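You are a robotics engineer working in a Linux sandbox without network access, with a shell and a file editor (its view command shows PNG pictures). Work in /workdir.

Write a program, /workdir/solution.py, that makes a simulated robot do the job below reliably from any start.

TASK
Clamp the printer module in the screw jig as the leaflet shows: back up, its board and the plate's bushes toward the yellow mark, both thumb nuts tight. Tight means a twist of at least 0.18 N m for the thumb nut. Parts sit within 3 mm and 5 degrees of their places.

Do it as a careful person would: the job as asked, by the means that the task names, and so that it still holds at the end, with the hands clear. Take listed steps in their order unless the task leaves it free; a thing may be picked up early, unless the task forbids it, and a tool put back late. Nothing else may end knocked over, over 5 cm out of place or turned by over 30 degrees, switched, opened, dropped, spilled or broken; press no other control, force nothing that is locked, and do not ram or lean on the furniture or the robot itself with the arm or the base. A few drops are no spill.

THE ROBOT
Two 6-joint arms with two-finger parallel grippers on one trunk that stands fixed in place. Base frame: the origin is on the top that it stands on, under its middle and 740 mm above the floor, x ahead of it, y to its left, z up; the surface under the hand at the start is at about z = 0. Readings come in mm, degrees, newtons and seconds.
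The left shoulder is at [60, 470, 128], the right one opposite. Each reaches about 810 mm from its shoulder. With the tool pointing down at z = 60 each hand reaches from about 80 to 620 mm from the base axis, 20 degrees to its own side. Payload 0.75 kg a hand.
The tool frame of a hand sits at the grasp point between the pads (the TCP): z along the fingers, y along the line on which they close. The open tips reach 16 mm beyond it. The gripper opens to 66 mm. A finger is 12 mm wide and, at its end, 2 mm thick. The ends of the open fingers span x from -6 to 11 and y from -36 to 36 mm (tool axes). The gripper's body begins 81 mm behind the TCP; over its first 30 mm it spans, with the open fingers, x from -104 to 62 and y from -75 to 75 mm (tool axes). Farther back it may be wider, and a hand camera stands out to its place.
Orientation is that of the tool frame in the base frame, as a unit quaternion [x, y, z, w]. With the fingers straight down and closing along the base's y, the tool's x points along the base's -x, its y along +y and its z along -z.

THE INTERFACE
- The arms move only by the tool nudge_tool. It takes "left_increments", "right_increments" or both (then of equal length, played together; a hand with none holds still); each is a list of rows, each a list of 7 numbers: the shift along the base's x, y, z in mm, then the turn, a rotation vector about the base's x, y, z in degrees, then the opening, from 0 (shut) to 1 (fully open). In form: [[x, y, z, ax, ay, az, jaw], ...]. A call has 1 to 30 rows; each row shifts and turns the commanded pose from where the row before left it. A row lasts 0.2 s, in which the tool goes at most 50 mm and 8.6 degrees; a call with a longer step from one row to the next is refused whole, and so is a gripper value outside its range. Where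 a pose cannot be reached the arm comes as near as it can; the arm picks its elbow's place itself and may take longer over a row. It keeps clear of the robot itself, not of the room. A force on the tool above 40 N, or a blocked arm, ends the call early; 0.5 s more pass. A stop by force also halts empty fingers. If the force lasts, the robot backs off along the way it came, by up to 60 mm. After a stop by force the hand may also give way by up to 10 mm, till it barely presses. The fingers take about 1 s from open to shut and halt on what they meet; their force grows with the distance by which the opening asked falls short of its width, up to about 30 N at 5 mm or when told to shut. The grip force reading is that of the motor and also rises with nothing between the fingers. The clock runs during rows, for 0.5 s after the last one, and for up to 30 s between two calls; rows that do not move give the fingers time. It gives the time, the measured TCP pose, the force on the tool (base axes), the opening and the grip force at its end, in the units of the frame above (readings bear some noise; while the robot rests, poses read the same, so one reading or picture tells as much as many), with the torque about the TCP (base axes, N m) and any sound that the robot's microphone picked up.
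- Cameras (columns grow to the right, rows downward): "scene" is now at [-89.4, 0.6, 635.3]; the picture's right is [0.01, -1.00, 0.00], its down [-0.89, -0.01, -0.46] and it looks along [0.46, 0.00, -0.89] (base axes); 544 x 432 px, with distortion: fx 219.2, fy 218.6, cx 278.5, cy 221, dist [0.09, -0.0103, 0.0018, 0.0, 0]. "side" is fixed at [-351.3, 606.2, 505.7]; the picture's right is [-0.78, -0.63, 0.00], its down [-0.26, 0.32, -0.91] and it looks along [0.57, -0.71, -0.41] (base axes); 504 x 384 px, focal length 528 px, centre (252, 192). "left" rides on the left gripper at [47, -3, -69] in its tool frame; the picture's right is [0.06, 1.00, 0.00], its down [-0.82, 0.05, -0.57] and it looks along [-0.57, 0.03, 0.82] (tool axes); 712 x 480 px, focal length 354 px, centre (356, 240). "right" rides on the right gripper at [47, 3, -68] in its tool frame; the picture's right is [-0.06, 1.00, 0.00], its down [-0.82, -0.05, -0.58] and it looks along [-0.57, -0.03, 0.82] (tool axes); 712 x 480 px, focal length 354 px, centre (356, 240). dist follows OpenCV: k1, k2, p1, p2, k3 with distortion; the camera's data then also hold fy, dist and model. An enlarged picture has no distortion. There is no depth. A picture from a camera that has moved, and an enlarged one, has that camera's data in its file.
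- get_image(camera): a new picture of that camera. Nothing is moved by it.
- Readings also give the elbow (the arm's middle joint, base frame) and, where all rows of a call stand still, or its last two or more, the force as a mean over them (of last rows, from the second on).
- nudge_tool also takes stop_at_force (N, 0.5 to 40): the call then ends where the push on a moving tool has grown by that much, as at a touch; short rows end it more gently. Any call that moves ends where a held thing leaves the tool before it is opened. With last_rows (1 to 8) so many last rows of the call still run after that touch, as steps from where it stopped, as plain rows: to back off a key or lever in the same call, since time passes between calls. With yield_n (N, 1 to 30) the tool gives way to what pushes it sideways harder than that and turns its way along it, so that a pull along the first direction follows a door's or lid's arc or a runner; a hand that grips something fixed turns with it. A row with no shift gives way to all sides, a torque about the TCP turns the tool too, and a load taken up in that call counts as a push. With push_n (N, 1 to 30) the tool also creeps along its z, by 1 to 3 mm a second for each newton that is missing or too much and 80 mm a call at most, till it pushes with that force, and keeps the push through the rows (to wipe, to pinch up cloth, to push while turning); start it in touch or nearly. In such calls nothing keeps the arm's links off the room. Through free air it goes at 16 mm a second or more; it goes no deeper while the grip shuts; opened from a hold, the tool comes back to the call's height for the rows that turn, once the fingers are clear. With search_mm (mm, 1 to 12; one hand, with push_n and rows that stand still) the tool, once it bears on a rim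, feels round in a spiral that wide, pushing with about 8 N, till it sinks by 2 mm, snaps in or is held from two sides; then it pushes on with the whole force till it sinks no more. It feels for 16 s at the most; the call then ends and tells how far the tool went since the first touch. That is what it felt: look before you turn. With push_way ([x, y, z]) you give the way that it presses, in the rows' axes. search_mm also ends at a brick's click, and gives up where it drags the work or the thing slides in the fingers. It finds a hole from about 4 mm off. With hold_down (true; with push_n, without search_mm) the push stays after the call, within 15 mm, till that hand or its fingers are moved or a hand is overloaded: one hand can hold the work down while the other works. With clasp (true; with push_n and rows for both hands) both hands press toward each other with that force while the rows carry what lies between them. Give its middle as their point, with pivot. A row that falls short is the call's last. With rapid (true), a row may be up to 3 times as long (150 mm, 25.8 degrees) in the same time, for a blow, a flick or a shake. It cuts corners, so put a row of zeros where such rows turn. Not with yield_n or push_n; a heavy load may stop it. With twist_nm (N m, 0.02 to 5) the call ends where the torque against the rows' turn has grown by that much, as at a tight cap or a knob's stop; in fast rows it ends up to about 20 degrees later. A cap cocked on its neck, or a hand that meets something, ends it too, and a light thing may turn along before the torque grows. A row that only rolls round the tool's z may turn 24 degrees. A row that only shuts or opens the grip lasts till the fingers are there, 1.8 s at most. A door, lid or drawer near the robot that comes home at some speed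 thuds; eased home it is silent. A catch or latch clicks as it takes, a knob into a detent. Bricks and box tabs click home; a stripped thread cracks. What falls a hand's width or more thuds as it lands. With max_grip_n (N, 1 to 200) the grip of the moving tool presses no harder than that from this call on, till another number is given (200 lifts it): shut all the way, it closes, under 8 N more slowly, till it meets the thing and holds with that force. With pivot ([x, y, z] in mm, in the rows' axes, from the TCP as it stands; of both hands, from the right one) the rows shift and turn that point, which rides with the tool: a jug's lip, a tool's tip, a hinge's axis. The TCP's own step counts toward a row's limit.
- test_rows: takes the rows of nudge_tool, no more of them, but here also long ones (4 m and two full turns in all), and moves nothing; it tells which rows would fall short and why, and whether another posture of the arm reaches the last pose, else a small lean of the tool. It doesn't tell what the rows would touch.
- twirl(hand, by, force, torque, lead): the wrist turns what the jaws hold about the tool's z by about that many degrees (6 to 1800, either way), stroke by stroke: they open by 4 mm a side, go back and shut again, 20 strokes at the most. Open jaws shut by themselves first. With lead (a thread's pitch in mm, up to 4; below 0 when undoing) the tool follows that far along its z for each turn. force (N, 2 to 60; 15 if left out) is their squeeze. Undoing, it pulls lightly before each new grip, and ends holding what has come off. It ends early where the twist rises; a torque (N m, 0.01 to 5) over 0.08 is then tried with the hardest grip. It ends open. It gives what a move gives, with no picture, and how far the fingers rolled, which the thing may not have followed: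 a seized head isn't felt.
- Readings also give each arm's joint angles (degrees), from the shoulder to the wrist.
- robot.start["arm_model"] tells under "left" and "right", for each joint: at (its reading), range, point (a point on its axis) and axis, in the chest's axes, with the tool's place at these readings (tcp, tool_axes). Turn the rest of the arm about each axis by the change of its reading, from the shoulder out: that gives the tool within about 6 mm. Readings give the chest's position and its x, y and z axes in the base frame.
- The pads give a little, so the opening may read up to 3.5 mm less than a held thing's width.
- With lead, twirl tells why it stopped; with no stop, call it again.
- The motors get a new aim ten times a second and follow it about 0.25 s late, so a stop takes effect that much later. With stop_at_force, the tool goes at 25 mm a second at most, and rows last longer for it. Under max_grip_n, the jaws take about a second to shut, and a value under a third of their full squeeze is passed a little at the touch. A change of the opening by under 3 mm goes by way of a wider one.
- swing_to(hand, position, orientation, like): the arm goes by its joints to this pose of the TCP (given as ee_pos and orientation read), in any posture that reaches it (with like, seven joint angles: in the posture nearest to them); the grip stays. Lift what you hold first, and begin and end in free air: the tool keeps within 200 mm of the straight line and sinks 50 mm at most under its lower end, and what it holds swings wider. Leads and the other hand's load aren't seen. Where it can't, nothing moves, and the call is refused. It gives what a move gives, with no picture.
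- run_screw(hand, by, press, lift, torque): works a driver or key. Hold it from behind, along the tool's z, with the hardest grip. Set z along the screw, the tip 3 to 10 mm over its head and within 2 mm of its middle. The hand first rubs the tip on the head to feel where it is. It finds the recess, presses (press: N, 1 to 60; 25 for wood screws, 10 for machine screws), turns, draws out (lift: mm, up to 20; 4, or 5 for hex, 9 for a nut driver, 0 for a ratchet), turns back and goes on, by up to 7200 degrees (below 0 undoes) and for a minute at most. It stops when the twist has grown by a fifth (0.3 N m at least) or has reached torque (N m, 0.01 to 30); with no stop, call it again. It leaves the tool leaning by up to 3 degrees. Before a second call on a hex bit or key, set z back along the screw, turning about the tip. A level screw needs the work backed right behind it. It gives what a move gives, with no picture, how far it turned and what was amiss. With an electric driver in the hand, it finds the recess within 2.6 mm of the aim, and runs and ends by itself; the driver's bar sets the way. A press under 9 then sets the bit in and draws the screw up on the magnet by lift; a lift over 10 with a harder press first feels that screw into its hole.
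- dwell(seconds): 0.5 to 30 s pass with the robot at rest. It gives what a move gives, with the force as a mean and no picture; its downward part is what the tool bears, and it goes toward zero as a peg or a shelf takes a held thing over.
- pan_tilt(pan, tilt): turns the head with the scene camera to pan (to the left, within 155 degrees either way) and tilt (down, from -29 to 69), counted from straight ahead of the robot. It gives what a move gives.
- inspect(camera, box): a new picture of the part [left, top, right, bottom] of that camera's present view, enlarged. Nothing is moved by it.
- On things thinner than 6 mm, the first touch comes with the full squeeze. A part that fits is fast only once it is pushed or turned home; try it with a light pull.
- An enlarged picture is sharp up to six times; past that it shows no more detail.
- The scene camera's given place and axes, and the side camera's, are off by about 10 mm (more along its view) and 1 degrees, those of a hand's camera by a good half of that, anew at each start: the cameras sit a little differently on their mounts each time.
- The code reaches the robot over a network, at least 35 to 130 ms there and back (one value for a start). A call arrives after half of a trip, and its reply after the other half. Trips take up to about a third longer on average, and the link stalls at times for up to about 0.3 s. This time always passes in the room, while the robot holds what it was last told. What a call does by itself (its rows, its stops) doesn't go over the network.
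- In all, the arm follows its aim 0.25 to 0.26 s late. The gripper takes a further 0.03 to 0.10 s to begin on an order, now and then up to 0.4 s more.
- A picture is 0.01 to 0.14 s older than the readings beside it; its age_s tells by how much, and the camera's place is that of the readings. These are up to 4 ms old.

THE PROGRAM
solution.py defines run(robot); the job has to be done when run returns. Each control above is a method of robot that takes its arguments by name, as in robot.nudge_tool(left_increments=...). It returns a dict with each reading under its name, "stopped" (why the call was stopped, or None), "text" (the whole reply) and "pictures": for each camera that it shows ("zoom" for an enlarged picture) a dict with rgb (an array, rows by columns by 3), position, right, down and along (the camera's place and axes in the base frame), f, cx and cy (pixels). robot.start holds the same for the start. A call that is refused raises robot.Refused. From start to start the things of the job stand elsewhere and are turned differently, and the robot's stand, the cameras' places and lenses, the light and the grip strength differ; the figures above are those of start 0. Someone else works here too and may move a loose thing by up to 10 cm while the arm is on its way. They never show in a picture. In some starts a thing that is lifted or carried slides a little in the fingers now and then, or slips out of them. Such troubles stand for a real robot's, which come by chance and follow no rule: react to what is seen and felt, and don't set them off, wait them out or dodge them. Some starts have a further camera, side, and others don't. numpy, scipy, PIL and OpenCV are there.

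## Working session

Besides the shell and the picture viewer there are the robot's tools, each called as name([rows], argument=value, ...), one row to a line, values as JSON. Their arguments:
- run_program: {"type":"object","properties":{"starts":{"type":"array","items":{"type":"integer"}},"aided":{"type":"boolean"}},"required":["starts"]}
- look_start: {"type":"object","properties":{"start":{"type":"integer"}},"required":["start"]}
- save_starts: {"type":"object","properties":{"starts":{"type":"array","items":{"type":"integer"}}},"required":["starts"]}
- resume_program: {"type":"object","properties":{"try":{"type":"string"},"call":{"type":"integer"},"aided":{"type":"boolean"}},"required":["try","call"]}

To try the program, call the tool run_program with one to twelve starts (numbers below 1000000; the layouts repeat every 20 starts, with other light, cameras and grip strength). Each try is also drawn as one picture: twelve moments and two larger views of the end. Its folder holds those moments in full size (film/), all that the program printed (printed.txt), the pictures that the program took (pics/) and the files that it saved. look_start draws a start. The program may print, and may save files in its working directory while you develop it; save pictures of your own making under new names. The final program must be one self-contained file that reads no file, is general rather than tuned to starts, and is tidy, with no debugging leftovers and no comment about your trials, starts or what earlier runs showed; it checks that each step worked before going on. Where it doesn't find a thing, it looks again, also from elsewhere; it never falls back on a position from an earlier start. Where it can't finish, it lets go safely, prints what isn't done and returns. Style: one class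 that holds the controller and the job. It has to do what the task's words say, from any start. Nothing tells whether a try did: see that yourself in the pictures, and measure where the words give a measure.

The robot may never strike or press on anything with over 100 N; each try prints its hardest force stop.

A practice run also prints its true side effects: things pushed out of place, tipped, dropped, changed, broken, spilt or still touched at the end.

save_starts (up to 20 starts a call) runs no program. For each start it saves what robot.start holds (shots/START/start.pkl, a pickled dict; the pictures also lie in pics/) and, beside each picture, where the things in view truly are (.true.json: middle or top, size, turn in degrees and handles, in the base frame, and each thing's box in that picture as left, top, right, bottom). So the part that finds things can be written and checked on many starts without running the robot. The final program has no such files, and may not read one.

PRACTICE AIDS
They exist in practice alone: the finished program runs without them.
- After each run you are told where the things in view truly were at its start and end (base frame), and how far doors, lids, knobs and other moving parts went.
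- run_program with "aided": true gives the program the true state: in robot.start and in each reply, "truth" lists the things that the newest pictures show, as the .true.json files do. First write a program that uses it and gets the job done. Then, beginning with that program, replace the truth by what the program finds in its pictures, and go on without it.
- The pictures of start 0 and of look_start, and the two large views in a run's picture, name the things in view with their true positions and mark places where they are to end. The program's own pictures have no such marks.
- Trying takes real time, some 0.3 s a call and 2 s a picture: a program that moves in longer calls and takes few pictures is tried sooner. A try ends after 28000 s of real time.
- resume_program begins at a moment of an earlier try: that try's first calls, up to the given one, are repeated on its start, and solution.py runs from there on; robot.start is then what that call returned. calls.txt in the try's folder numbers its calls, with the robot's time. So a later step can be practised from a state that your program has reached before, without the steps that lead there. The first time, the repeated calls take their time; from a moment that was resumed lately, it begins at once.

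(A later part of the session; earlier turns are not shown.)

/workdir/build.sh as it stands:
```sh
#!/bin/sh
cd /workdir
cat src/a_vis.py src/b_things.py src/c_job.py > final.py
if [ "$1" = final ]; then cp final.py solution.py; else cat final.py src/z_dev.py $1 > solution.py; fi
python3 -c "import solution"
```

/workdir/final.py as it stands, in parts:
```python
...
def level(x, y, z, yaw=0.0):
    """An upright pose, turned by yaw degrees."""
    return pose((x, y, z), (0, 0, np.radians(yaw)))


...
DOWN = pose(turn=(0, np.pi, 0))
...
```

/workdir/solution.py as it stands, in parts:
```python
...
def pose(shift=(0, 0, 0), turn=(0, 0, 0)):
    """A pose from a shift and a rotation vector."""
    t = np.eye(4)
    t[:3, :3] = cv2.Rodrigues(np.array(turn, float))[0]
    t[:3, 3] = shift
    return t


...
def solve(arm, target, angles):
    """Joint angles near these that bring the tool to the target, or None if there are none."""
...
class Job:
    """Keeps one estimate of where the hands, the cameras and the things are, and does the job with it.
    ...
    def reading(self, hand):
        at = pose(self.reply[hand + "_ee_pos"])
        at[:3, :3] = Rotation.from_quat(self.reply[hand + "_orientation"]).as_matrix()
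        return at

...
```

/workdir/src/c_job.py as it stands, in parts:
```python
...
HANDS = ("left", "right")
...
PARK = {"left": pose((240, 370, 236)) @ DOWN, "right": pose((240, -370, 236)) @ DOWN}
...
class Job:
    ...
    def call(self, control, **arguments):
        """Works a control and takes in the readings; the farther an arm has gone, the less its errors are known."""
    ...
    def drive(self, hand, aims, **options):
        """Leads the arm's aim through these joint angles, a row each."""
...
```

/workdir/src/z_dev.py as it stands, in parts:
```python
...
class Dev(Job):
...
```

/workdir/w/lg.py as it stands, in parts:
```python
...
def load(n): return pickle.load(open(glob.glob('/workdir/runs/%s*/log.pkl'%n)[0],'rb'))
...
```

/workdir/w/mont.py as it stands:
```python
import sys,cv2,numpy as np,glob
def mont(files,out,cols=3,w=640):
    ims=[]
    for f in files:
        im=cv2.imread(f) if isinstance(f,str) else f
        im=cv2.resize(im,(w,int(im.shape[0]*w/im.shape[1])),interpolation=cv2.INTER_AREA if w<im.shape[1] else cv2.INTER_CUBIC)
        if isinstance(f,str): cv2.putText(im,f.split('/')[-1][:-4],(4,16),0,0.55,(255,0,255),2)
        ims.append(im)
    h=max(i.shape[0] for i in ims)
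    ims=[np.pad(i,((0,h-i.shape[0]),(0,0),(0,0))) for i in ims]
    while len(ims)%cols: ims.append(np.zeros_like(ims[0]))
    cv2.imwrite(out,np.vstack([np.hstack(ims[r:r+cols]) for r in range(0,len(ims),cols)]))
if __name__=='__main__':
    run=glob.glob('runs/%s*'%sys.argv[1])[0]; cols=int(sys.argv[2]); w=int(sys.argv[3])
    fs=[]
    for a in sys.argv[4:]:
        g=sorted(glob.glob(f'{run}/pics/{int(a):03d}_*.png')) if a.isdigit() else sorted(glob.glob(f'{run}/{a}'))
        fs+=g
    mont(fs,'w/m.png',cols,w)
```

View /workdir/w/m.png

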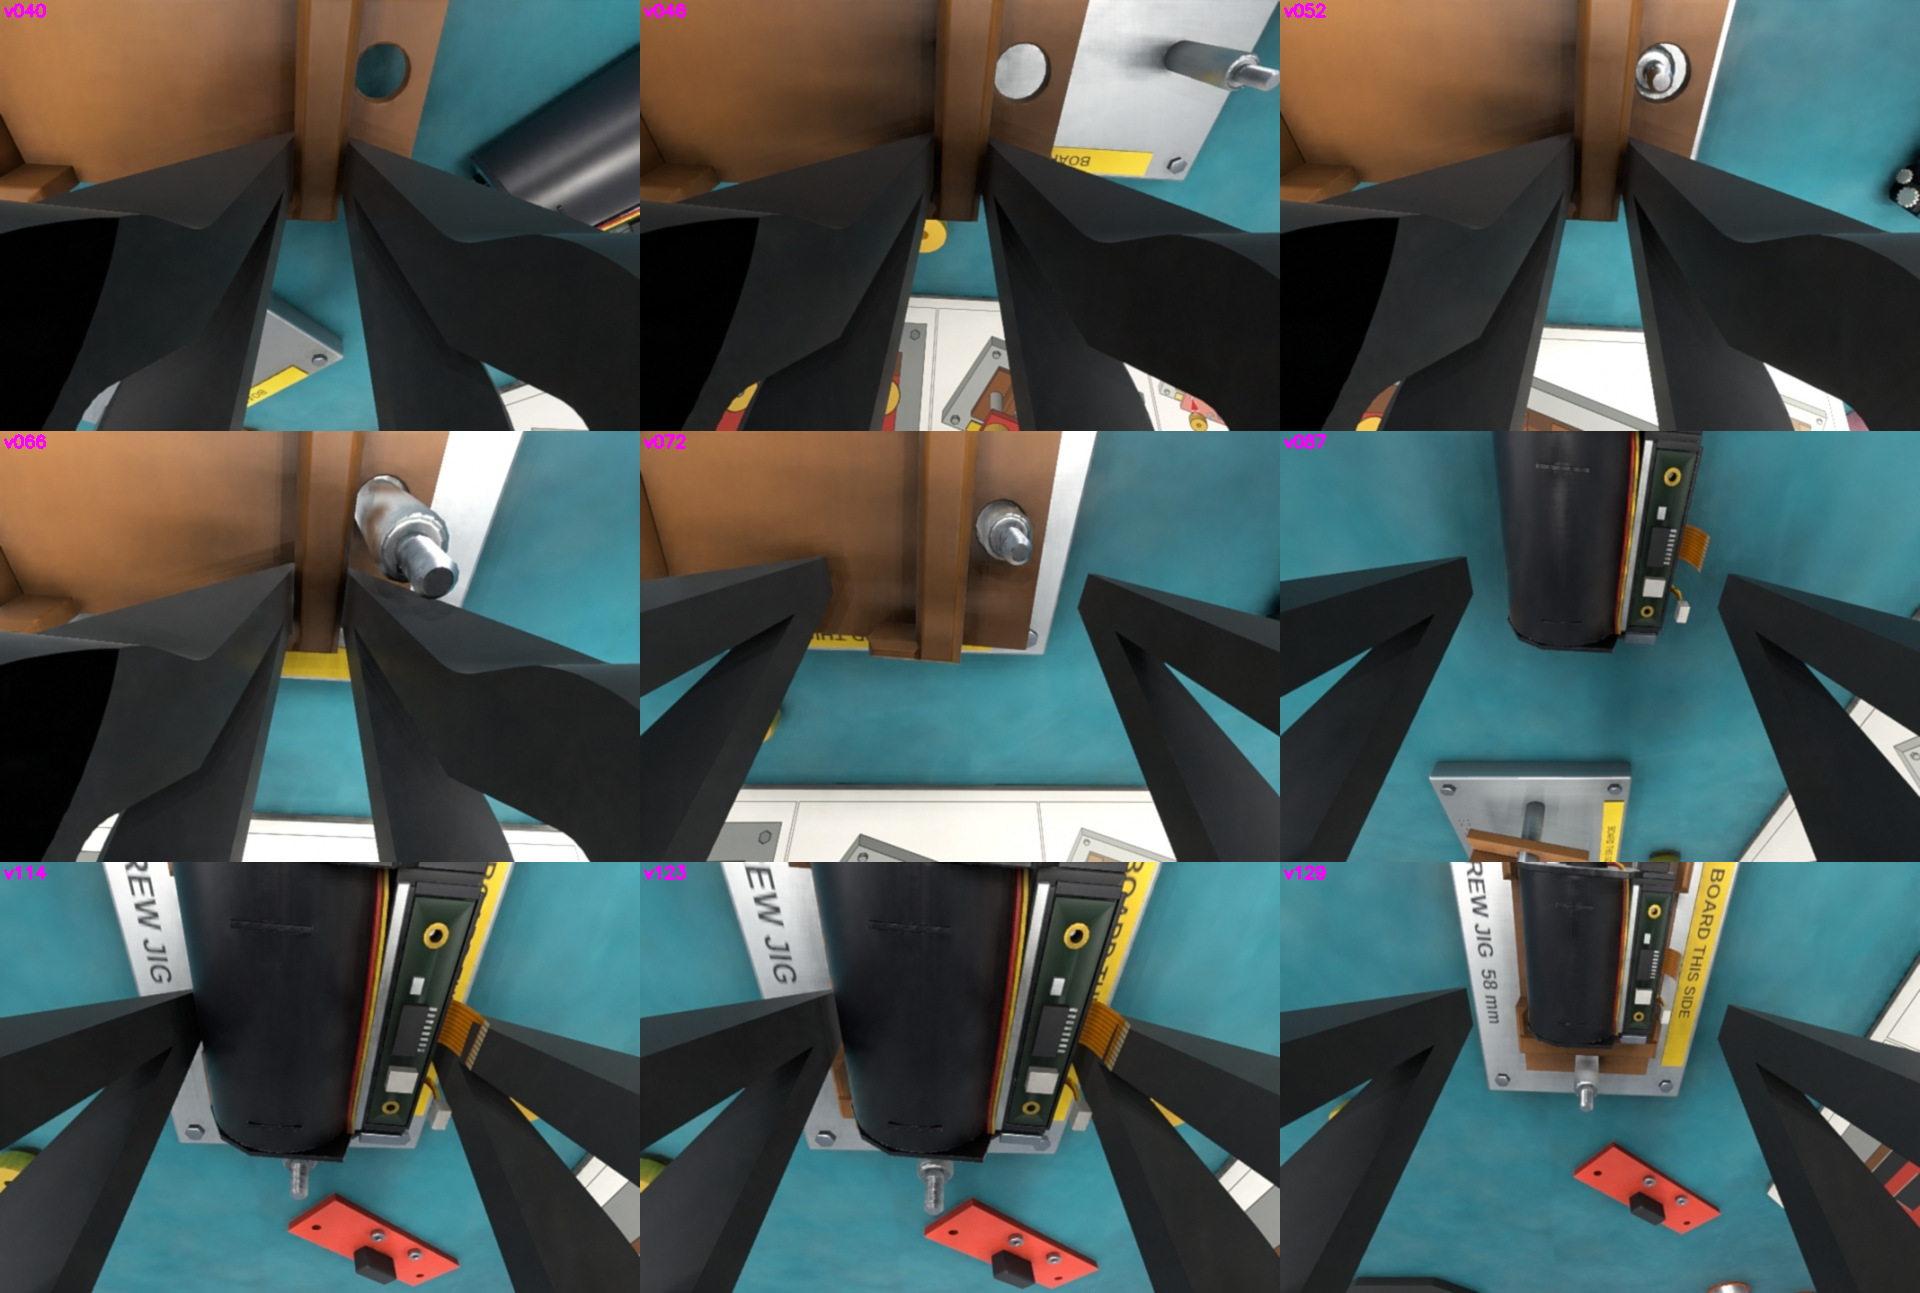

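```bash
cd /workdir; cat > w/d1.py <<'E'
import sys,pickle,glob; sys.path.insert(0,'.')
import solution as S, numpy as np
from types import SimpleNamespace as N
run=sys.argv[1]; h=sys.argv[2]; a,b=int(sys.argv[3]),int(sys.argv[4])
L=pickle.load(open(glob.glob(f'runs/{run}*/log.pkl')[0],'rb'))
s=pickle.load(open('shots/0/start.pkl','rb')); j=S.Job(N(start=s)); arm=j.arms[h]; T=j.reading(h); pq=pa=arm.angles
for l in L['log']:
    if h+'_increments' not in l['k']: continue
    for r in l['k'][h+'_increments']:
        T[:3,3]+=r[:3]; T[:3,:3]=S.pose(turn=np.radians(r[3:6]))[:3,:3]@T[:3,:3]
    j.reply=l['r']; qj=np.radians(l['r'][h+'_joint angles'])[S.JOINTS]; q=S.solve(arm,j.reading(h),qj); aim=S.solve(arm,T,q)
    if l['r']['stopped']: T=j.reading(h)
    if a<=l['n']<=b: print('%3d'%l['n'],' | '.join('%5.1f %5.1f %5.2f'%x for x in zip(np.degrees(aim-pa),np.degrees(qj-pq),np.degrees(aim-qj))))
    pq,pa=qj,aim
E
python3 w/d1.py 006 left 1 128
```

```text
  1 -22.2 -23.1  0.89 | -42.6 -42.0 -0.59 |  44.1  42.7  1.35 |  -0.0   0.7 -0.68 |  -3.1  -2.6 -0.54 | -22.2 -22.9  0.68
 16  -0.0   0.0  0.89 |   0.0  -0.3 -0.29 |  -0.0   0.4  0.95 |   0.0   0.0 -0.68 |  -0.0   0.2 -0.74 |  -0.0   0.0  0.68
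 18  -0.0   0.1  0.79 |   0.0   0.0 -0.29 |  -0.0   0.0  0.95 |   0.0   0.0 -0.68 |   0.0   0.0 -0.74 |  -0.0   0.0  0.68
 24  36.9  37.3  0.34 |  24.1  22.8  1.01 |  -2.9  -1.6 -0.39 |  -0.9  -1.0 -0.56 | -18.6 -18.6 -0.76 | -10.3  -9.6 -0.07
 25  -1.2  -1.0  0.11 |  -2.6  -1.0 -0.61 |  -1.0  -0.9 -0.45 |   0.7   0.6 -0.48 |  -0.3  -0.3 -0.74 |  -0.7  -1.1  0.30
 27  -0.9  -1.1  0.30 |   7.4   5.4  1.35 |   4.0   3.1  0.41 |  -2.5  -1.9 -1.06 | -10.6 -10.5 -0.88 |  -0.8  -1.1  0.59
 28   0.6   0.1  0.75 |   1.7   1.7  1.38 |   2.5   2.6  0.33 |  -0.3   0.0 -1.32 |  -4.4  -4.2 -1.03 |   0.9   0.1  1.35
 30   0.0   0.3  0.45 |  -4.0  -2.0 -0.59 |  -3.2  -2.4 -0.48 |  -0.0  -0.5 -0.85 |   4.8   4.3 -0.50 |   0.1   0.4  1.02
 31  -0.5  -0.3  0.27 |   4.8   3.0  1.25 |  -3.3  -3.0 -0.81 |  -0.4  -0.2 -1.00 |  -0.8  -0.8 -0.48 |   0.2   0.2  0.99
 32   0.5   0.3  0.47 |   4.9   4.8  1.39 |   6.1   5.3 -0.02 |  -0.1  -0.2 -0.87 | -10.4 -10.2 -0.70 |  -0.6  -0.3  0.69
 34  -0.0   0.0  0.44 |   0.3   0.3  1.35 |   0.4   0.5 -0.08 |  -0.1   0.1 -1.04 |  -0.7  -1.0 -0.43 |   0.8   0.3  1.17
 35  -0.0   0.0  0.39 |   0.0   0.0  1.35 |  -0.0   0.1 -0.21 |  -0.2  -0.1 -1.10 |   0.7   0.1  0.17 |   0.0   0.0  1.19
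 36  -0.1  -0.1  0.40 |   2.0   1.9  1.47 |   1.2   1.1 -0.10 |   0.1   0.0 -1.02 |  -3.8  -3.1 -0.50 |  -0.0  -0.1  1.29
 37   0.1   0.0  0.48 |   1.3   1.2  1.57 |   0.8   0.8 -0.11 |  -0.0   0.0 -1.06 |  -2.2  -2.0 -0.70 |   0.1   0.0  1.40
 38  -0.0   0.0  0.48 |  -0.0   0.1  1.47 |  -0.0   0.0 -0.11 |   0.0   0.0 -1.06 |   0.0   0.0 -0.70 |  -0.0   0.0  1.40
 39   0.0  -0.1  0.58 |  -5.1  -3.1 -0.48 |  -2.4  -1.5 -1.03 |  -0.0   0.2 -1.26 |   5.1   4.5 -0.07 |   0.0  -0.3  1.71
 42   0.0   0.2  0.38 |  -5.8  -5.6 -0.64 |  -6.1  -6.2 -0.95 |  -0.0  -0.5 -0.79 |  11.9  11.7  0.10 |   0.1   1.1  0.67
 43   8.3   8.7 -0.07 |  34.2  32.8  0.80 | -47.9 -47.3 -1.56 |   1.0  -0.3  0.52 |  16.2  15.5  0.76 |  55.0  55.8 -0.15
 45  -5.4  -5.2 -0.32 |  10.8  10.5  1.07 | -18.8 -18.0 -2.35 |   0.7   0.7  0.49 |   7.5   7.0  1.30 |  -5.9  -5.6 -0.45
 47  -3.9  -4.1 -0.13 | -19.6 -16.8 -1.68 |  30.9  28.7 -0.16 |   0.2   0.5  0.16 | -13.2 -11.9 -0.03 |  -3.9  -4.3 -0.00
 48   0.6   0.3  0.15 |  -0.6  -0.8 -1.52 |   1.4   1.6 -0.38 |  -0.9  -0.7 -0.02 |  -0.7  -1.0  0.24 |   1.0   0.5  0.51
 50  -0.5  -0.1 -0.26 |   3.4   0.9  1.02 |   2.2   2.5 -0.65 |   0.7   0.2  0.47 |  -3.4  -3.5  0.33 |   0.0   0.6 -0.08
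 51  -0.1  -0.1 -0.22 |   0.4   0.5  0.96 |  -0.9  -0.1 -1.47 |   0.2   0.4  0.27 |  -0.0   0.0  0.30 |  -1.3  -0.8 -0.58
 53   0.1   0.0 -0.14 |   0.0   0.1  0.86 |  -0.2  -0.2 -1.50 |  -0.1   0.0  0.20 |   0.0   0.0  0.33 |   0.1   0.0 -0.51
 54   0.5   0.1  0.23 |   0.0   0.0  0.88 |  -0.2   0.0 -1.68 |  -0.5  -0.2 -0.11 |   0.1  -0.3  0.70 |   0.0  -0.5 -0.01
 55  -0.0   0.2 -0.02 |  -0.0   0.0  0.87 |  -0.2  -0.2 -1.64 |   0.1  -0.3  0.28 |   0.9   0.6  1.00 |   1.1   1.1 -0.05
 56  -0.6  -0.4 -0.19 |  -0.1   0.0  0.81 |   0.0  -0.1 -1.54 |   0.8   0.9  0.17 |  -0.7   0.0  0.33 |  -1.1  -0.6 -0.56
 57   0.6   0.4  0.01 |  -2.2   0.0 -1.41 |   1.0   0.1 -0.62 |  -0.9  -0.8  0.07 |  -0.3  -0.4  0.39 |   0.0  -0.3 -0.22
 58  -0.5  -0.3 -0.18 |  -0.0  -0.2 -1.25 |   0.0   0.4 -1.02 |   0.6   0.6  0.02 |   0.7   0.3  0.74 |   0.9   0.5  0.13
 59  -0.0   0.0 -0.18 |   2.5   0.3  0.97 |   0.7   0.2 -0.57 |   0.0  -0.1  0.13 |  -1.5  -1.1  0.32 |  -0.0   0.3 -0.19
 60  -0.0  -0.1 -0.08 |   0.6   0.3  1.31 |   0.9   1.3 -0.94 |   0.1  -0.1  0.32 |  -0.9  -1.5  0.91 |  -0.9  -0.6 -0.52
 61  -0.0   0.0 -0.11 |   0.7   0.7  1.36 |   0.3   0.2 -0.85 |   0.3   0.2  0.43 |  -0.5  -0.5  0.89 |   0.7   0.0  0.19
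 62   0.5   0.0  0.39 |   0.6   0.3  1.65 |   0.7   0.6 -0.76 |  -0.1   0.1  0.26 |  -1.1  -1.0  0.82 |   0.3   0.3  0.15
 63   0.1   0.0  0.44 |   0.7   0.8  1.53 |   0.7   0.5 -0.60 |   0.1  -0.1  0.44 |  -1.1  -1.3  1.04 |  -0.7  -0.1 -0.41
 64   0.1   0.1  0.39 |   0.4   0.3  1.62 |   0.6   0.7 -0.67 |   0.0  -0.1  0.57 |  -0.9  -1.0  1.12 |   0.0   0.1 -0.48
 65  -0.0   0.0  0.37 |   0.7   0.2  2.14 |   0.5   0.1 -0.31 |   0.2   0.0  0.81 |  -0.9  -0.5  0.75 |  -0.2  -0.1 -0.54
 67   0.0   0.0  0.42 |  -0.5   0.0  1.60 |  -0.2   0.1 -0.60 |  -0.2   0.0  0.62 |   0.3   0.0  1.06 |   0.1   0.0 -0.47
 68   0.0   0.1  0.32 |   0.0   0.1  1.50 |  -0.0   0.4 -1.00 |   0.0   0.0  0.62 |   0.0   0.0  1.06 |   0.0  -0.2 -0.27
 69   0.1   0.1  0.36 |  -3.2   0.0 -1.65 |  -1.4  -0.7 -1.69 |  -0.0   0.0  0.61 |   2.7   2.1  1.68 |  -0.0  -0.1 -0.22
 70   0.0   0.2  0.16 |  -4.7  -1.2 -5.17 |  -7.4  -3.8 -5.29 |  -0.0   0.5  0.07 |  12.1   6.2  7.59 |   0.6  -0.2  0.61
 71  -0.2   0.0 -0.01 |   5.2   0.1 -0.04 |   5.3   0.1 -0.11 |  -0.0  -0.2  0.23 |  -7.5  -0.6  0.68 |  -0.6   0.0  0.03
 73  -0.0  -0.1  0.07 |  -3.1  -1.0 -2.17 |  -4.3  -3.7 -0.73 |  -0.2  -0.3  0.31 |   6.8   6.5  1.01 |   0.0   0.0  0.05
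 74   0.0   0.0  0.10 |  -1.9  -1.8 -2.23 |  -1.2  -1.4 -0.57 |   0.3   0.4  0.22 |   1.4   1.6  0.77 |  -0.0   0.0  0.01
 75 -21.0 -21.8  0.90 | -35.7 -35.6 -2.31 |  41.0  38.9  1.52 |  -2.3  -0.7 -1.41 | -11.0  -9.2 -1.07 | -112.1 -113.3  1.18
 76   1.6   1.4  1.09 |   3.3   1.4 -0.40 |  -1.3  -0.1  0.37 |  -0.4  -0.4 -1.40 |   2.0   1.6 -0.68 |   1.6   1.5  1.30
 78   1.5   1.6  0.98 |   7.2   7.1 -0.33 |   6.0   5.0  1.37 |  -0.6  -0.3 -1.73 | -13.7 -12.8 -1.59 |   2.0   1.7  1.59
 79  -0.1   0.2  0.68 |  -3.1  -1.3 -2.17 |   1.0   1.0  1.40 |  -0.1  -0.3 -1.51 |   0.9   0.5 -1.22 |  -0.8  -0.4  1.22
 81   0.0  -0.1  0.78 |  -2.1  -2.2 -2.03 |  -2.7  -1.7  0.44 |   0.1   0.0 -1.41 |   3.4   3.0 -0.87 |  -0.1  -0.3  1.38
 82   2.4   2.1  1.07 |   5.4   3.7 -0.30 |  -4.0  -4.0  0.41 |   0.7   0.6 -1.34 |   1.2   1.3 -0.96 |   3.5   3.2  1.66
 83   0.2   0.2  1.02 |   5.8   5.6 -0.06 |   5.9   5.1  1.18 |  -1.0  -0.5 -1.80 | -11.7 -11.4 -1.27 |  -0.3  -0.4  1.78
 84   0.1   0.1  1.01 |  -3.0  -1.2 -1.82 |   1.0   1.1  1.07 |   0.1   0.0 -1.72 |   0.9   0.4 -0.77 |   0.8   0.5  2.07
 85  -0.1   0.1  0.85 |   2.7   0.9 -0.05 |  -1.1  -0.5  0.45 |   0.7   0.3 -1.34 |  -0.4  -0.1 -1.11 |  -1.0  -0.3  1.40
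 86  -0.6  -0.5  0.79 |  -2.7  -0.8 -1.90 |   0.3   0.0  0.74 |  -0.1   0.3 -1.70 |  -0.0  -0.1 -1.04 |  -0.1  -0.6  1.94
 88   0.7   0.5  0.95 |   3.1   1.3 -0.07 |   0.7   0.2  1.20 |  -0.8  -0.7 -1.81 |  -0.4  -0.3 -1.09 |   1.2   0.9  2.27
 89  -0.5  -0.3  0.74 |  -2.9  -1.0 -1.93 |   0.3   0.3  1.22 |   0.9   0.7 -1.58 |  -0.0   0.0 -1.13 |  -0.9  -0.5  1.83
 90   0.6   0.2  1.10 |   2.6   0.8 -0.10 |  -0.9  -0.1  0.37 |  -0.9  -0.7 -1.80 |   0.1   0.0 -1.08 |   1.0   0.6  2.25
 91  -0.5  -0.2  0.81 |  -2.6  -0.7 -1.96 |   0.1  -0.1  0.58 |   0.8   0.4 -1.42 |  -0.0   0.0 -1.11 |  -0.9  -0.5  1.84
 92   0.5   0.3  1.02 |   5.2   3.2 -0.01 |   1.6   1.0  1.17 |  -0.7  -0.4 -1.77 |  -4.0  -3.8 -1.28 |   1.0   0.8  2.00
 93  -0.6  -0.3  0.68 |  -3.0  -1.2 -1.81 |   0.6   0.5  1.28 |   0.9   0.5 -1.39 |   0.8   0.5 -0.93 |  -1.3  -0.8  1.50
 94   0.5   0.1  1.04 |   4.1   2.4 -0.07 |   0.3   0.4  1.17 |  -0.7  -0.3 -1.82 |  -2.8  -2.3 -1.47 |   0.3  -0.3  2.12
 95  -0.1   0.1  0.88 |  -2.9  -1.0 -1.95 |   0.3   0.4  1.11 |   0.7   0.6 -1.71 |   0.9   0.1 -0.67 |   0.7   0.4  2.41
 96   0.0  -0.1  0.98 |   0.0  -0.1 -1.85 |  -0.0   0.0  1.11 |  -0.0   0.2 -1.91 |   0.0   0.4 -1.07 |   0.0   0.3  2.11
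 97   0.0   0.0  1.02 |  -3.6  -3.5 -1.91 |  -2.0  -1.2  0.30 |   0.3   0.3 -1.95 |   4.2   4.1 -0.99 |   0.3   0.2  2.19
100   0.0   0.0  1.02 |  -6.6  -6.7 -1.84 |  -5.2  -5.1  0.18 |   0.2   0.0 -1.78 |  10.9  10.7 -0.74 |  -0.2   0.1  1.88
101  25.4  25.5  0.93 |  22.5  20.6  0.05 | -27.3 -26.8 -0.29 |  -2.5  -2.9 -1.38 |   8.9   8.1  0.02 |  27.6  28.3  1.21
102  -0.8  -0.6  0.68 |   0.9   1.2 -0.23 |   1.7   0.4  1.03 |   1.5   1.1 -1.00 |  -2.4  -1.4 -0.94 |  -1.6  -1.3  0.87
104  -8.0  -7.9  0.54 |  -2.7  -0.7 -2.26 |   0.4   1.1  0.28 |  -0.0   0.3 -1.34 |  -0.3  -0.8 -0.42 |  -8.0  -8.2  1.05
106   4.7   4.5  0.70 |  15.6  13.9 -0.54 | -23.6 -23.7  0.33 |  -0.6  -0.7 -1.20 |   9.2   9.3 -0.56 |   4.6   4.6  1.05
107  -0.7  -0.5  0.54 |   0.6   0.6 -0.57 |   0.5  -0.1  0.96 |   1.0   1.0 -1.24 |  -0.4  -0.2 -0.77 |  -1.1  -0.6  0.59
108   0.7   0.3  0.89 |  -0.1   0.0 -0.63 |   0.0   0.1  0.87 |  -1.0  -0.7 -1.50 |   0.0  -0.3 -0.46 |   0.8   0.4  1.00
109  -0.1   0.2  0.63 |  -2.5  -0.2 -2.95 |   0.3   0.1  1.10 |   0.6   0.1 -1.02 |  -0.1   0.0 -0.59 |  -0.8  -0.4  0.58
111  -0.7  -0.7  0.59 |   4.8   2.2 -0.31 |   3.9   4.0  1.05 |  -0.1   0.3 -1.37 |  -6.5  -6.3 -0.75 |   0.9   0.1  1.40
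112   0.7   0.6  0.70 |  -2.8  -0.1 -2.99 |  -0.5  -0.1  0.63 |  -0.6  -0.7 -1.30 |   0.7   0.6 -0.63 |   0.1   0.5  1.03
113  -0.6  -0.4  0.53 |  -0.2  -0.3 -2.93 |   0.3   0.1  0.83 |   0.9   0.9 -1.34 |  -0.5  -0.4 -0.70 |  -1.0  -1.1  1.15
115   0.6   0.3  0.79 |  -0.0  -0.2 -2.78 |   0.0   0.0  0.86 |  -0.8  -0.7 -1.42 |   0.0  -0.1 -0.55 |   1.2   1.1  1.22
116  -0.5  -0.2  0.47 |   2.5   0.1 -0.43 |  -0.3   0.0  0.57 |   0.8   0.3 -0.96 |   0.1   0.1 -0.58 |  -1.0  -0.2  0.44
117   0.1   0.0  0.54 |   0.2   0.2 -0.44 |  -0.0   0.0  0.56 |  -0.0   0.2 -1.16 |  -0.0  -0.1 -0.48 |  -0.2  -0.5  0.72
118   0.0   0.0  0.58 |  -2.4   0.0 -2.82 |   0.3   0.0  0.83 |  -0.5  -0.5 -1.21 |  -0.1  -0.1 -0.46 |   0.7   0.4  1.06
119   0.0   0.0  0.62 |  -0.1  -0.1 -2.80 |   0.0   0.1  0.76 |   0.8   0.7 -1.14 |  -0.0   0.0 -0.49 |  -0.9  -0.5  0.63
120   0.1   0.0  0.68 |   0.0   0.0 -2.77 |  -0.0   0.0  0.75 |  -0.7  -0.4 -1.46 |   0.0   0.0 -0.46 |   0.8   0.0  1.44
121  -0.0   0.0  0.67 |   2.8   0.3 -0.26 |   0.9   0.8  0.87 |  -0.0  -0.3 -1.19 |  -1.7  -1.5 -0.71 |   0.1   0.4  1.11
122   0.0  -0.1  0.78 |   0.5   0.0  0.23 |   0.2   0.1  0.98 |   0.7   0.5 -0.98 |  -0.5  -0.4 -0.79 |  -0.8  -0.4  0.66
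124  -0.1   0.0  0.69 |  -0.6   0.0 -0.34 |  -0.0   0.0  0.95 |  -0.2   0.0 -1.21 |  -0.1   0.0 -0.88 |   0.4   0.0  1.11
125  -0.0   0.0  0.69 |   0.0   0.0 -0.34 |  -0.0   0.0  0.95 |   0.0   0.1 -1.31 |   0.0   0.0 -0.88 |  -0.0   0.0  1.11
126   0.0   0.0  0.72 |  -3.4  -1.2 -2.59 |  -1.3  -0.4  0.01 |   0.0   0.1 -1.37 |   2.4   1.7 -0.19 |  -0.1   0.0  1.04
127   0.0   0.0  0.73 |  -2.8  -2.4 -2.94 |  -3.4  -3.9  0.55 |   0.1   0.0 -1.27 |   6.4   6.9 -0.71 |  -0.3  -0.2  0.96
128   0.0   0.0  0.73 |   0.0   0.0 -2.94 |  -0.0  -0.1  0.65 |  -0.0   0.0 -1.27 |   0.0   0.0 -0.71 |  -0.0   0.0  0.96
```

```bash
cd /workdir; cat > src/x1.py <<'E'


def run(robot):
    j = Dev(robot); out = []
    rng = np.random.default_rng(1)
    for n, (x, y, z, yaw) in enumerate([(240, 370, 236, 0), (280, 130, 140, 40), (150, 200, 130, -70), (370, 130, 150, 100)]):
        for h, s in (("left", 1), ("right", -1)):
            T = level(x, s * y, z, s * -yaw) @ DOWN; a = j.arms[h]
            if n > 0: j.call("swing_to", hand=HANDS[h == "left"], position=PARK[HANDS[h == "left"]][:3, 3].tolist(), orientation=[0, 1, 0, 0])
            j.call("swing_to", hand=h, position=T[:3, 3].tolist(), orientation=Rotation.from_matrix(T[:3, :3]).as_quat().tolist())
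            if n == 0: print(j.reply["text"][-400:])
            q0 = a.aim = solve(a, T, a.angles); print(h, n, "q", np.degrees(q0), "lag after swing", np.degrees(a.aim - a.angles))
            res = []
            for sg in (1, -1, 1, -1):
                d = sg * np.radians([1.5, 2.5, -2, 2, 2, 2]); p = a.aim
                j.drive(h, [p + (q0 + d - p) * k for k in (0.4, 0.7, 0.9, 1, 1)]); res.append(np.degrees(a.aim - a.angles))
            j.call("dwell", seconds=4); creep = np.degrees(a.aim - a.angles) - res[-1]
            res = np.array(res); print("    centre", res.mean(0), "W", (res[::2] - res[1::2]).mean(0) * [1, 1, -1, 1, 1, 1], "rep", np.abs(res[:2] - res[2:]).max(0), "creep", creep)
E
./build.sh src/x1.py
```

```text
(no output)
```

run_program(starts=[0,7,10], aided=true)

```text
start 0: the program ran to its end; ended at 112 s after 54 calls; force stops 0; side effects: none; picture: runs/007_start0/film.png
truly, at the start (base frame, mm): module nest middle [175.0, 164.0, 11.0], turned -137.0 degrees; bare printer module middle [300.0, 241.0, 16.0], turned 87.0 degrees; guide plate middle [329.0, -197.0, 11.0], turned -39.0 degrees; thumb nut middle [115.0, -110.0, 8.0], turned 167.0 degrees; thumb nut middle [367.0, -41.0, 8.0], turned 12.0 degrees; screw jig leaflet middle [531.0, 17.0, 133.0], turned -91.0 degrees; solder reel middle [465.0, -410.0, 15.0], turned 130.0 degrees; top case middle [265.0, 500.0, 16.0], turned -88.0 degrees; pink display cloth middle [544.0, 438.0, 20.0]
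truly, at the end (base frame, mm): module nest middle [175.0, 164.0, 11.0], turned -137.0 degrees; bare printer module middle [300.0, 241.0, 16.0], turned 87.0 degrees; guide plate middle [329.0, -197.0, 11.0], turned -39.0 degrees; thumb nut middle [115.0, -110.0, 8.0], turned 167.0 degrees; thumb nut middle [367.0, -41.0, 8.0], turned 12.0 degrees; screw jig leaflet middle [531.0, 17.0, 133.0], turned -91.0 degrees; top case middle [265.0, 500.0, 16.0], turned -88.0 degrees; solder reel middle [465.0, -410.0, 15.0], turned 130.0 degrees; keypad middle [220.0, 625.0, 7.0], turned -85.0 degrees; display middle [315.0, 625.0, 5.0], turned -93.0 degrees; printer cover middle [415.0, 610.0, 18.0], turned -86.0 degrees; pink display cloth middle [544.0, 438.0, 20.0]; solder reel middle [575.0, -440.0, 15.0], turned 170.0 degrees; solder reel middle [495.0, -500.0, 15.0], turned 90.0 degrees; bottom case middle [295.0, 760.0, 25.0], turned -90.0 degrees
lag after swing [-0.12 -1.25  0.22 -0.16 -0.19  0.1 ]
    centre [ 0.04 -0.46 -0.4   0.01 -0.01 -0.02] W [0.12 1.29 0.83 0.2  0.39 0.31] rep [0.4  0.15 0.14 0.12 0.2  0.39] creep [ 0.01  0.16 -0.21  0.05  0.15  0.01]
1, 233.0]
right_orientation: [0.0, 1.0, -0.005, -0.008]
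right_contact_force: [5.2, 5.0, 5.5]
right_torque: [-0.18, 0.19, -0.03]
right_grip_width: 66.3
right_finger_force: 0.1
right_joint angles: [29.2, -28.0, 0.0, 115.8, -0.1, 93.4, 29.1]
right_elbow: [-15.8, -513.9, 421.1]
chest position: [0.0, 0.1, 128.1]
chest axes: [[1.0, 0.0, 0.0], [0.0, 1.0, 0.0], [0.0, 0.0, 1.0]]
head pan, tilt: [0.6, 62.5]
right 0 q [ 29.01 -29.03 115.9    0.02  93.18  28.96] lag after swing [-0.08 -1.02  0.13  0.06 -0.19 -0.08]
    centre [-0.07 -0.45 -0.29  0.06 -0.07 -0.06] W [0.24 1.22 0.94 0.33 0.57 0.32] rep [0.07 0.1  0.18 0.05 0.24 0.41] creep [ 0.05  0.07 -0.2  -0.    0.13  0.05]
left 1 q [57.09 10.63 93.29  0.01 76.12 17.05] lag after swing [ 0.2   0.06 -1.04  0.07 -0.08 -0.3 ]
    centre [-0.   -1.15 -0.31  0.11 -0.11  0.07] W [0.11 2.23 1.09 0.31 0.59 0.33] rep [0.09 0.21 0.36 0.14 0.46 0.36] creep [ 0.05  0.22 -0.33 -0.03  0.27  0.05]
right 1 q [57.08 10.63 93.3   0.01 76.11 17.03] lag after swing [ 0.25 -0.17 -0.68  0.09 -0.37 -0.36]
    centre [ 0.06 -1.12 -0.34 -0.04 -0.    0.11] W [0.19 1.87 0.8  0.44 0.43 0.  ] rep [0.01 0.18 0.24 0.03 0.23 0.25] creep [ 0.05  0.14 -0.15 -0.    0.02  0.05]
left 2 q [ 71.58 -10.62 120.94   0.03  69.65 141.53] lag after swing [ 0.29  0.23 -0.03 -0.05  0.05  0.41]
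    centre [-0.12 -0.67 -0.38  0.18  0.02  0.01] W [0.17 1.62 0.97 0.42 0.55 0.19] rep [0.23 0.23 0.32 0.16 0.24 0.28] creep [-0.02  0.12 -0.14  0.    0.02 -0.18]
right 2 q [ 71.56 -10.64 120.97   0.03  69.63 141.49] lag after swing [ 0.24 -0.22  0.4  -0.02 -0.66  0.6 ]
    centre [-0.07 -0.68 -0.36  0.06  0.04 -0.12] W [0.11 1.62 0.94 0.45 0.63 0.24] rep [0.11 0.11 0.22 0.35 0.22 0.1 ] creep [ 0.05  0.16 -0.24  0.03  0.19  0.03]
left 3 q [ 47.65  20.89  76.28  -0.04  82.87 -52.38] lag after swing [ 0.22 -0.22 -0.82 -0.06 -0.33 -0.12]
    centre [-0.   -1.36 -0.37  0.06  0.03 -0.06] W [0.14 2.46 1.15 0.37 0.73 0.35] rep [0.16 0.19 0.2  0.1  0.13 0.17] creep [ 0.03  0.12 -0.08 -0.   -0.03  0.03]
right 3 q [ 47.65  20.88  76.3   -0.04  82.85 -52.4 ] lag after swing [ 0.24 -0.12 -1.01 -0.07 -0.01 -0.09]
    centre [ 0.06 -1.29 -0.37 -0.06  0.02  0.08] W [0.16 2.12 0.87 0.5  0.57 0.06] rep [0.04 0.15 0.38 0.22 0.47 0.22] creep [-0.    0.17 -0.17  0.11  0.12 -0.11]

start 7: the program ran to its end; ended at 115 s after 54 calls; force stops 0; side effects: none; picture: runs/007_start7/film.png
truly, at the start (base frame, mm): module nest middle [205.0, 192.0, 11.0], turned 66.0 degrees; bare printer module middle [333.0, 181.0, 16.0], turned 82.0 degrees; guide plate middle [160.0, -92.0, 11.0], turned -120.0 degrees; thumb nut middle [458.0, -15.0, 8.0], turned 27.0 degrees; thumb nut middle [349.0, -183.0, 8.0], turned -155.0 degrees; screw jig leaflet middle [599.0, 19.0, 133.0], turned -88.0 degrees; solder reel middle [515.0, -410.0, 15.0], turned 130.0 degrees; top case middle [315.0, 500.0, 16.0], turned -88.0 degrees
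truly, at the end (base frame, mm): module nest middle [205.0, 192.0, 11.0], turned 66.0 degrees; bare printer module middle [333.0, 181.0, 16.0], turned 82.0 degrees; guide plate middle [160.0, -92.0, 11.0], turned -120.0 degrees; thumb nut middle [458.0, -15.0, 8.0], turned 27.0 degrees; thumb nut middle [349.0, -183.0, 8.0], turned -155.0 degrees; top case middle [315.0, 500.0, 16.0], turned -88.0 degrees; screw jig leaflet middle [599.0, 19.0, 133.0], turned -88.0 degrees; solder reel middle [515.0, -410.0, 15.0], turned 130.0 degrees; keypad middle [270.0, 625.0, 7.0], turned -85.0 degrees; display middle [365.0, 625.0, 5.0], turned -93.0 degrees; printer cover middle [465.0, 610.0, 18.0], turned -86.0 degrees; solder reel middle [625.0, -440.0, 15.0], turned 170.0 degrees; solder reel middle [545.0, -500.0, 15.0], turned 90.0 degrees; pink display cloth middle [594.0, 438.0, 20.0]
lag after swing [-0.35 -1.04  0.22  0.   -0.11 -0.46]
    centre [ 0.03 -0.52 -0.34 -0.04  0.01  0.04] W [0.23 0.98 0.83 0.3  0.38 0.53] rep [0.12 0.13 0.12 0.2  0.02 0.24] creep [-0.03  0.08 -0.17  0.1   0.03 -0.14]
]
right_orientation: [0.0, 1.0, -0.005, -0.011]
right_contact_force: [7.0, 5.5, 6.8]
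right_torque: [-0.21, 0.27, -0.04]
right_grip_width: 65.8
right_finger_force: 0.1
right_joint angles: [29.1, -27.7, 0.0, 115.6, 0.1, 93.5, 29.1]
right_elbow: [-15.6, -512.8, 423.5]
chest position: [0.0, -0.1, 127.9]
chest axes: [[1.0, -0.0001, 0.0], [0.0001, 1.0, 0.0], [0.0, 0.0, 1.0]]
head pan, tilt: [-0.3, 64.8]
right 0 q [ 29.05 -29.02 115.86   0.02  93.21  29.01] lag after swing [ 0.05 -1.39  0.35 -0.11 -0.34  0.04]
    centre [ 0.04 -0.49 -0.37 -0.02  0.1   0.14] W [0.09 1.33 1.02 0.49 0.45 0.35] rep [0.08 0.12 0.03 0.05 0.02 0.19] creep [-0.04  0.1  -0.16  0.    0.06 -0.04]
left 1 q [57.08 10.61 93.31  0.01 76.13 17.03] lag after swing [ 0.28 -0.01 -0.95 -0.   -0.18 -0.1 ]
    centre [ 0.07 -1.09 -0.45 -0.03  0.04  0.09] W [0.3  1.75 0.7  0.22 0.26 0.27] rep [0.07 0.26 0.31 0.4  0.12 0.32] creep [ 0.04  0.1  -0.04 -0.   -0.06  0.04]
right 1 q [57.09 10.64 93.26  0.01 76.14 17.05] lag after swing [ 0.35  0.   -0.94 -0.24 -0.32 -0.19]
    centre [-0.03 -1.2  -0.31 -0.07 -0.04 -0.12] W [0.27 2.08 1.   0.25 0.5  0.25] rep [0.06 0.33 0.34 0.24 0.19 0.07] creep [ 0.09  0.13 -0.21  0.    0.08  0.09]
left 2 q [ 71.55 -10.66 120.96   0.03  69.67 141.5 ] lag after swing [ 0.28 -0.13  0.19  0.01 -0.42  0.48]
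    centre [ 0.05 -0.71 -0.32 -0.07 -0.02  0.02] W [0.39 1.58 0.94 0.3  0.53 0.41] rep [0.25 0.08 0.31 0.48 0.34 0.26] creep [ 0.15  0.1  -0.12 -0.    0.02  0.15]
right 2 q [ 71.58 -10.61 120.91   0.03  69.66 141.53] lag after swing [ 0.26  0.04  0.18  0.08 -0.37  0.19]
    centre [-0.17 -0.51 -0.53  0.12  0.11 -0.08] W [0.32 1.73 1.06 0.15 0.66 0.49] rep [0.05 0.28 0.34 0.17 0.34 0.05] creep [ 0.05  0.09 -0.18  0.    0.08  0.05]
left 3 q [ 47.64  20.86  76.3   -0.04  82.88 -52.4 ] lag after swing [ 0.28 -0.23 -0.85 -0.06 -0.19 -0.06]
    centre [ 0.02 -1.2  -0.58 -0.    0.2   0.01] W [0.18 2.13 0.93 0.62 0.51 0.29] rep [0.24 0.59 1.04 0.33 0.81 0.12] creep [ 0.02  0.14 -0.13  0.35  0.01  0.13]
right 3 q [ 47.65  20.9   76.24  -0.04  82.89 -52.38] lag after swing [ 0.3  -0.16 -0.89 -0.17 -0.45 -0.18]
    centre [ 0.07 -1.3  -0.44  0.03  0.08 -0.  ] W [0.33 2.43 1.26 0.21 0.8  0.2 ] rep [0.06 0.24 0.34 0.32 0.46 0.2 ] creep [ 0.02  0.16 -0.18  0.12  0.02  0.  ]

start 10: the program crashed; ended at 72 s after 37 calls; force stops 0; side effects: none; picture: runs/007_start10/film.png
truly, at the start (base frame, mm): module nest middle [285.0, 190.0, 11.0], turned 151.0 degrees; bare printer module middle [435.0, 196.0, 16.0], turned 82.0 degrees; guide plate middle [428.0, -65.0, 11.0], turned -118.0 degrees; thumb nut middle [227.0, 53.0, 8.0], turned -31.0 degrees; thumb nut middle [405.0, -228.0, 8.0], turned -42.0 degrees; screw jig leaflet middle [624.0, 10.0, 133.0], turned -90.0 degrees; top case middle [315.0, 500.0, 16.0], turned -88.0 degrees; solder reel middle [515.0, -410.0, 15.0], turned 130.0 degrees
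truly, at the end (base frame, mm): module nest middle [285.0, 190.0, 11.0], turned 151.0 degrees; bare printer module middle [435.0, 196.0, 16.0], turned 82.0 degrees; guide plate middle [428.0, -65.0, 11.0], turned -118.0 degrees; thumb nut middle [227.0, 53.0, 8.0], turned -31.0 degrees; thumb nut middle [405.0, -228.0, 8.0], turned -42.0 degrees; top case middle [315.0, 500.0, 16.0], turned -88.0 degrees; keypad middle [270.0, 625.0, 7.0], turned -85.0 degrees; solder reel middle [515.0, -410.0, 15.0], turned 130.0 degrees; display middle [365.0, 625.0, 5.0], turned -93.0 degrees; printer cover middle [465.0, 610.0, 18.0], turned -86.0 degrees; solder reel middle [545.0, -500.0, 15.0], turned 90.0 degrees; pink display cloth middle [594.0, 438.0, 20.0]
 [0.17 1.03 0.52 0.46 0.2  0.24] rep [0.19 0.12 0.21 0.13 0.25 0.31] creep [ 0.08  0.07 -0.11 -0.    0.03  0.08]
left 1 q [57.09 10.6  93.31  0.01 76.13 17.04] lag after swing [ 0.14  0.02 -0.9   0.09 -0.33 -0.15]
    centre [ 0.07 -1.16 -0.25  0.02 -0.13  0.08] W [0.25 2.01 0.83 0.5  0.5  0.14] rep [0.05 0.22 0.3  0.18 0.23 0.22] creep [ 0.01  0.2  -0.27  0.07  0.15 -0.01]
right 1 q [57.09 10.64 93.25  0.02 76.14 17.04] lag after swing [ 0.25  0.1  -1.03  0.05  0.04 -0.03]
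    centre [ 0.02 -1.01 -0.44  0.    0.03  0.06] W [0.19 2.25 1.01 0.39 0.58 0.16] rep [0.09 0.16 0.32 0.09 0.23 0.22] creep [ 0.07  0.15 -0.15 -0.    0.    0.07]
left 2 q [ 71.54 -10.66 120.96   0.03  69.67 141.48] lag after swing [ 0.32 -0.05  0.17 -0.07 -0.34  0.45]
    centre [-0.02 -0.7  -0.33  0.02 -0.01 -0.04] W [0.18 1.82 1.15 0.4  0.65 0.29] rep [0.09 0.18 0.04 0.26 0.14 0.25] creep [ 0.04  0.13 -0.17 -0.    0.04  0.04]
[35|71] STOPPED stopped (right hand): the arm was blocked (upper arm on something outside); the commanded pose is now the measured one
right 2 q [ 71.56 -10.62 120.92   0.04  69.66 141.5 ] lag after swing [ 38.92  16.44   4.28  -0.32 -20.83  99.15]
[36|72] STOPPED stopped in row 4 (right hand): the arm was blocked (upper arm on something outside); the commanded pose is now the measured one
Traceback (most recent call last):
  File "solution.py", line 984, in run
    j.drive(h, [p + (q0 + d - p) * k for k in (0.4, 0.7, 0.9, 1, 1)]); res.append(np.degrees(a.aim - a.angles))
    ~~~~~~~^^^^^^^^^^^^^^^^^^^^^^^^^^^^^^^^^^^^^^^^^^^^^^^^^^^^^^^^^^
  File "solution.py", line 681, in drive
    if self.call("nudge_tool", **{hand + "_increments": rows[first:first + 30]}, **options)["stopped"]:
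       ~~~~~~~~~^^^^^^^^^^^^^^^^^^^^^^^^^^^^^^^^^^^^^^^^^^^^^^^^^^^^^^^^^^^^^^^^^^^^^^^^^^^
  File "solution.py", line 909, in call
    r = super().call(control, **k)
  File "solution.py", line 654, in call
    self.reply = getattr(self.robot, control)(**arguments)
                 ~~~~~~~~~~~~~~~~~~~~~~~~~~~~^^^^^^^^^^^^^
Refused: row 1 steps farther than a row can; nothing moved
```

```bash
cd /workdir; ls runs/007_start10/film; python3 - <<'E'
import sys,glob; sys.path.insert(0,'w')
from mont import mont
import os
f=sorted(glob.glob('runs/007_start10/film/*'))
mont([f[-2],'shots/10/pics/000_scene.png']+[p for i in (10,9,7,0) for p in glob.glob(f'shots/{i}/pics/000_side.png')][:4],'w/m.png',3,620)
E
cat runs/007_start10/printed.txt | head -30
```

```text
00_0s.png
01_6s.png
02_13s.png
03_19s.png
04_25s.png
05_31s.png
06_39s.png
07_45s.png
08_53s.png
09_58s.png
10_67s.png
11_72s.png
]
right_orientation: [0.0, 1.0, -0.004, -0.004]
right_contact_force: [-3.8, -3.8, -3.4]
right_torque: [0.12, -0.16, 0.0]
right_grip_width: 66.0
right_finger_force: 0.1
right_joint angles: [51.5, 15.2, 0.0, 68.3, 0.1, 97.2, 51.4]
right_elbow: [147.2, -365.2, 401.0]
chest position: [-0.0, -0.1, 127.9]
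chest axes: [[1.0, 0.0001, 0.0], [-0.0001, 1.0, 0.0], [0.0, 0.0, 1.0]]
head pan, tilt: [-0.2, 58.3]
left 0 q [ 29.03 -29.05 115.88   0.02  93.22  28.99] lag after swing [-0.25 -1.4   0.43 -0.01 -0.47 -0.03]
    centre [ 0.25 -0.39 -0.47  0.04  0.08  0.23] W [0.22 1.38 1.03 0.36 0.61 0.25] rep [0.3  0.14 0.13 0.11 0.31 0.4 ] creep [-0.03  0.13 -0.2   0.    0.07 -0.15]
right_orientation: [-0.002, 1.0, -0.005, -0.01]
right_contact_force: [6.3, 5.2, 5.1]
right_torque: [-0.1, 0.26, -0.01]
right_grip_width: 66.0
right_finger_force: 0.1
right_joint angles: [29.5, -27.8, 0.0, 115.8, 0.0, 93.4, 29.2]
right_elbow: [-17.0, -513.4, 419.6]
chest position: [-0.0, -0.1, 127.9]
chest axes: [[1.0, -0.0001, 0.0], [0.0001, 1.0, 0.0], [0.0, 0.0, 1.0]]
head pan, tilt: [-0.2, 58.3]
right 0 q [ 29.06 -29.03 115.86   0.03  93.2   29.01] lag after swing [-0.36 -1.17  0.06 -0.06 -0.17 -0.14]
    centre [ 0.17 -0.39 -0.35 -0.08 -0.02  0.11] W [0.17 1.03 0.52 0.46 0.2  0.24] rep [0.19 0.12 0.21 0.13 0.25 0.31] creep [ 0.08  0.07 -0.11 -0.    0.03  0.08]
left 1 q [57.09 10.6  93.31  0.01 76.13 17.04] lag after swing [ 0.14  0.02 -0.9   0.09 -0.33 -0.15]
    centre [ 0.07 -1.16 -0.25  0.02 -0.13  0.08] W [0.25 2.01 0.83 0.5  0.5  0.14] rep [0.05 0.22 0.3  0.18 0.23 0.22] creep [ 0.01  0.2  -0.27  0.07  0.15 -0.01]
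right 1 q [57.09 10.64 93.25  0.02 76.14 17.04] lag after swing [ 0.25  0.1  -1.03  0.05  0.04 -0.03]
    centre [ 0.02 -1.01 -0.44  0.    0.03  0.06] W [0.19 2.25 1.01 0.39 0.58 0.16] rep [0.09 0.16 0.32 0.09 0.23 0.22] creep [ 0.07  0.15 -0.15 -0.    0.    0.07]
left 2 q [ 71.54 -10.66 120.96   0.03  69.67 141.48] lag after swing [ 0.32 -0.05  0.17 -0.07 -0.34  0.45]
```

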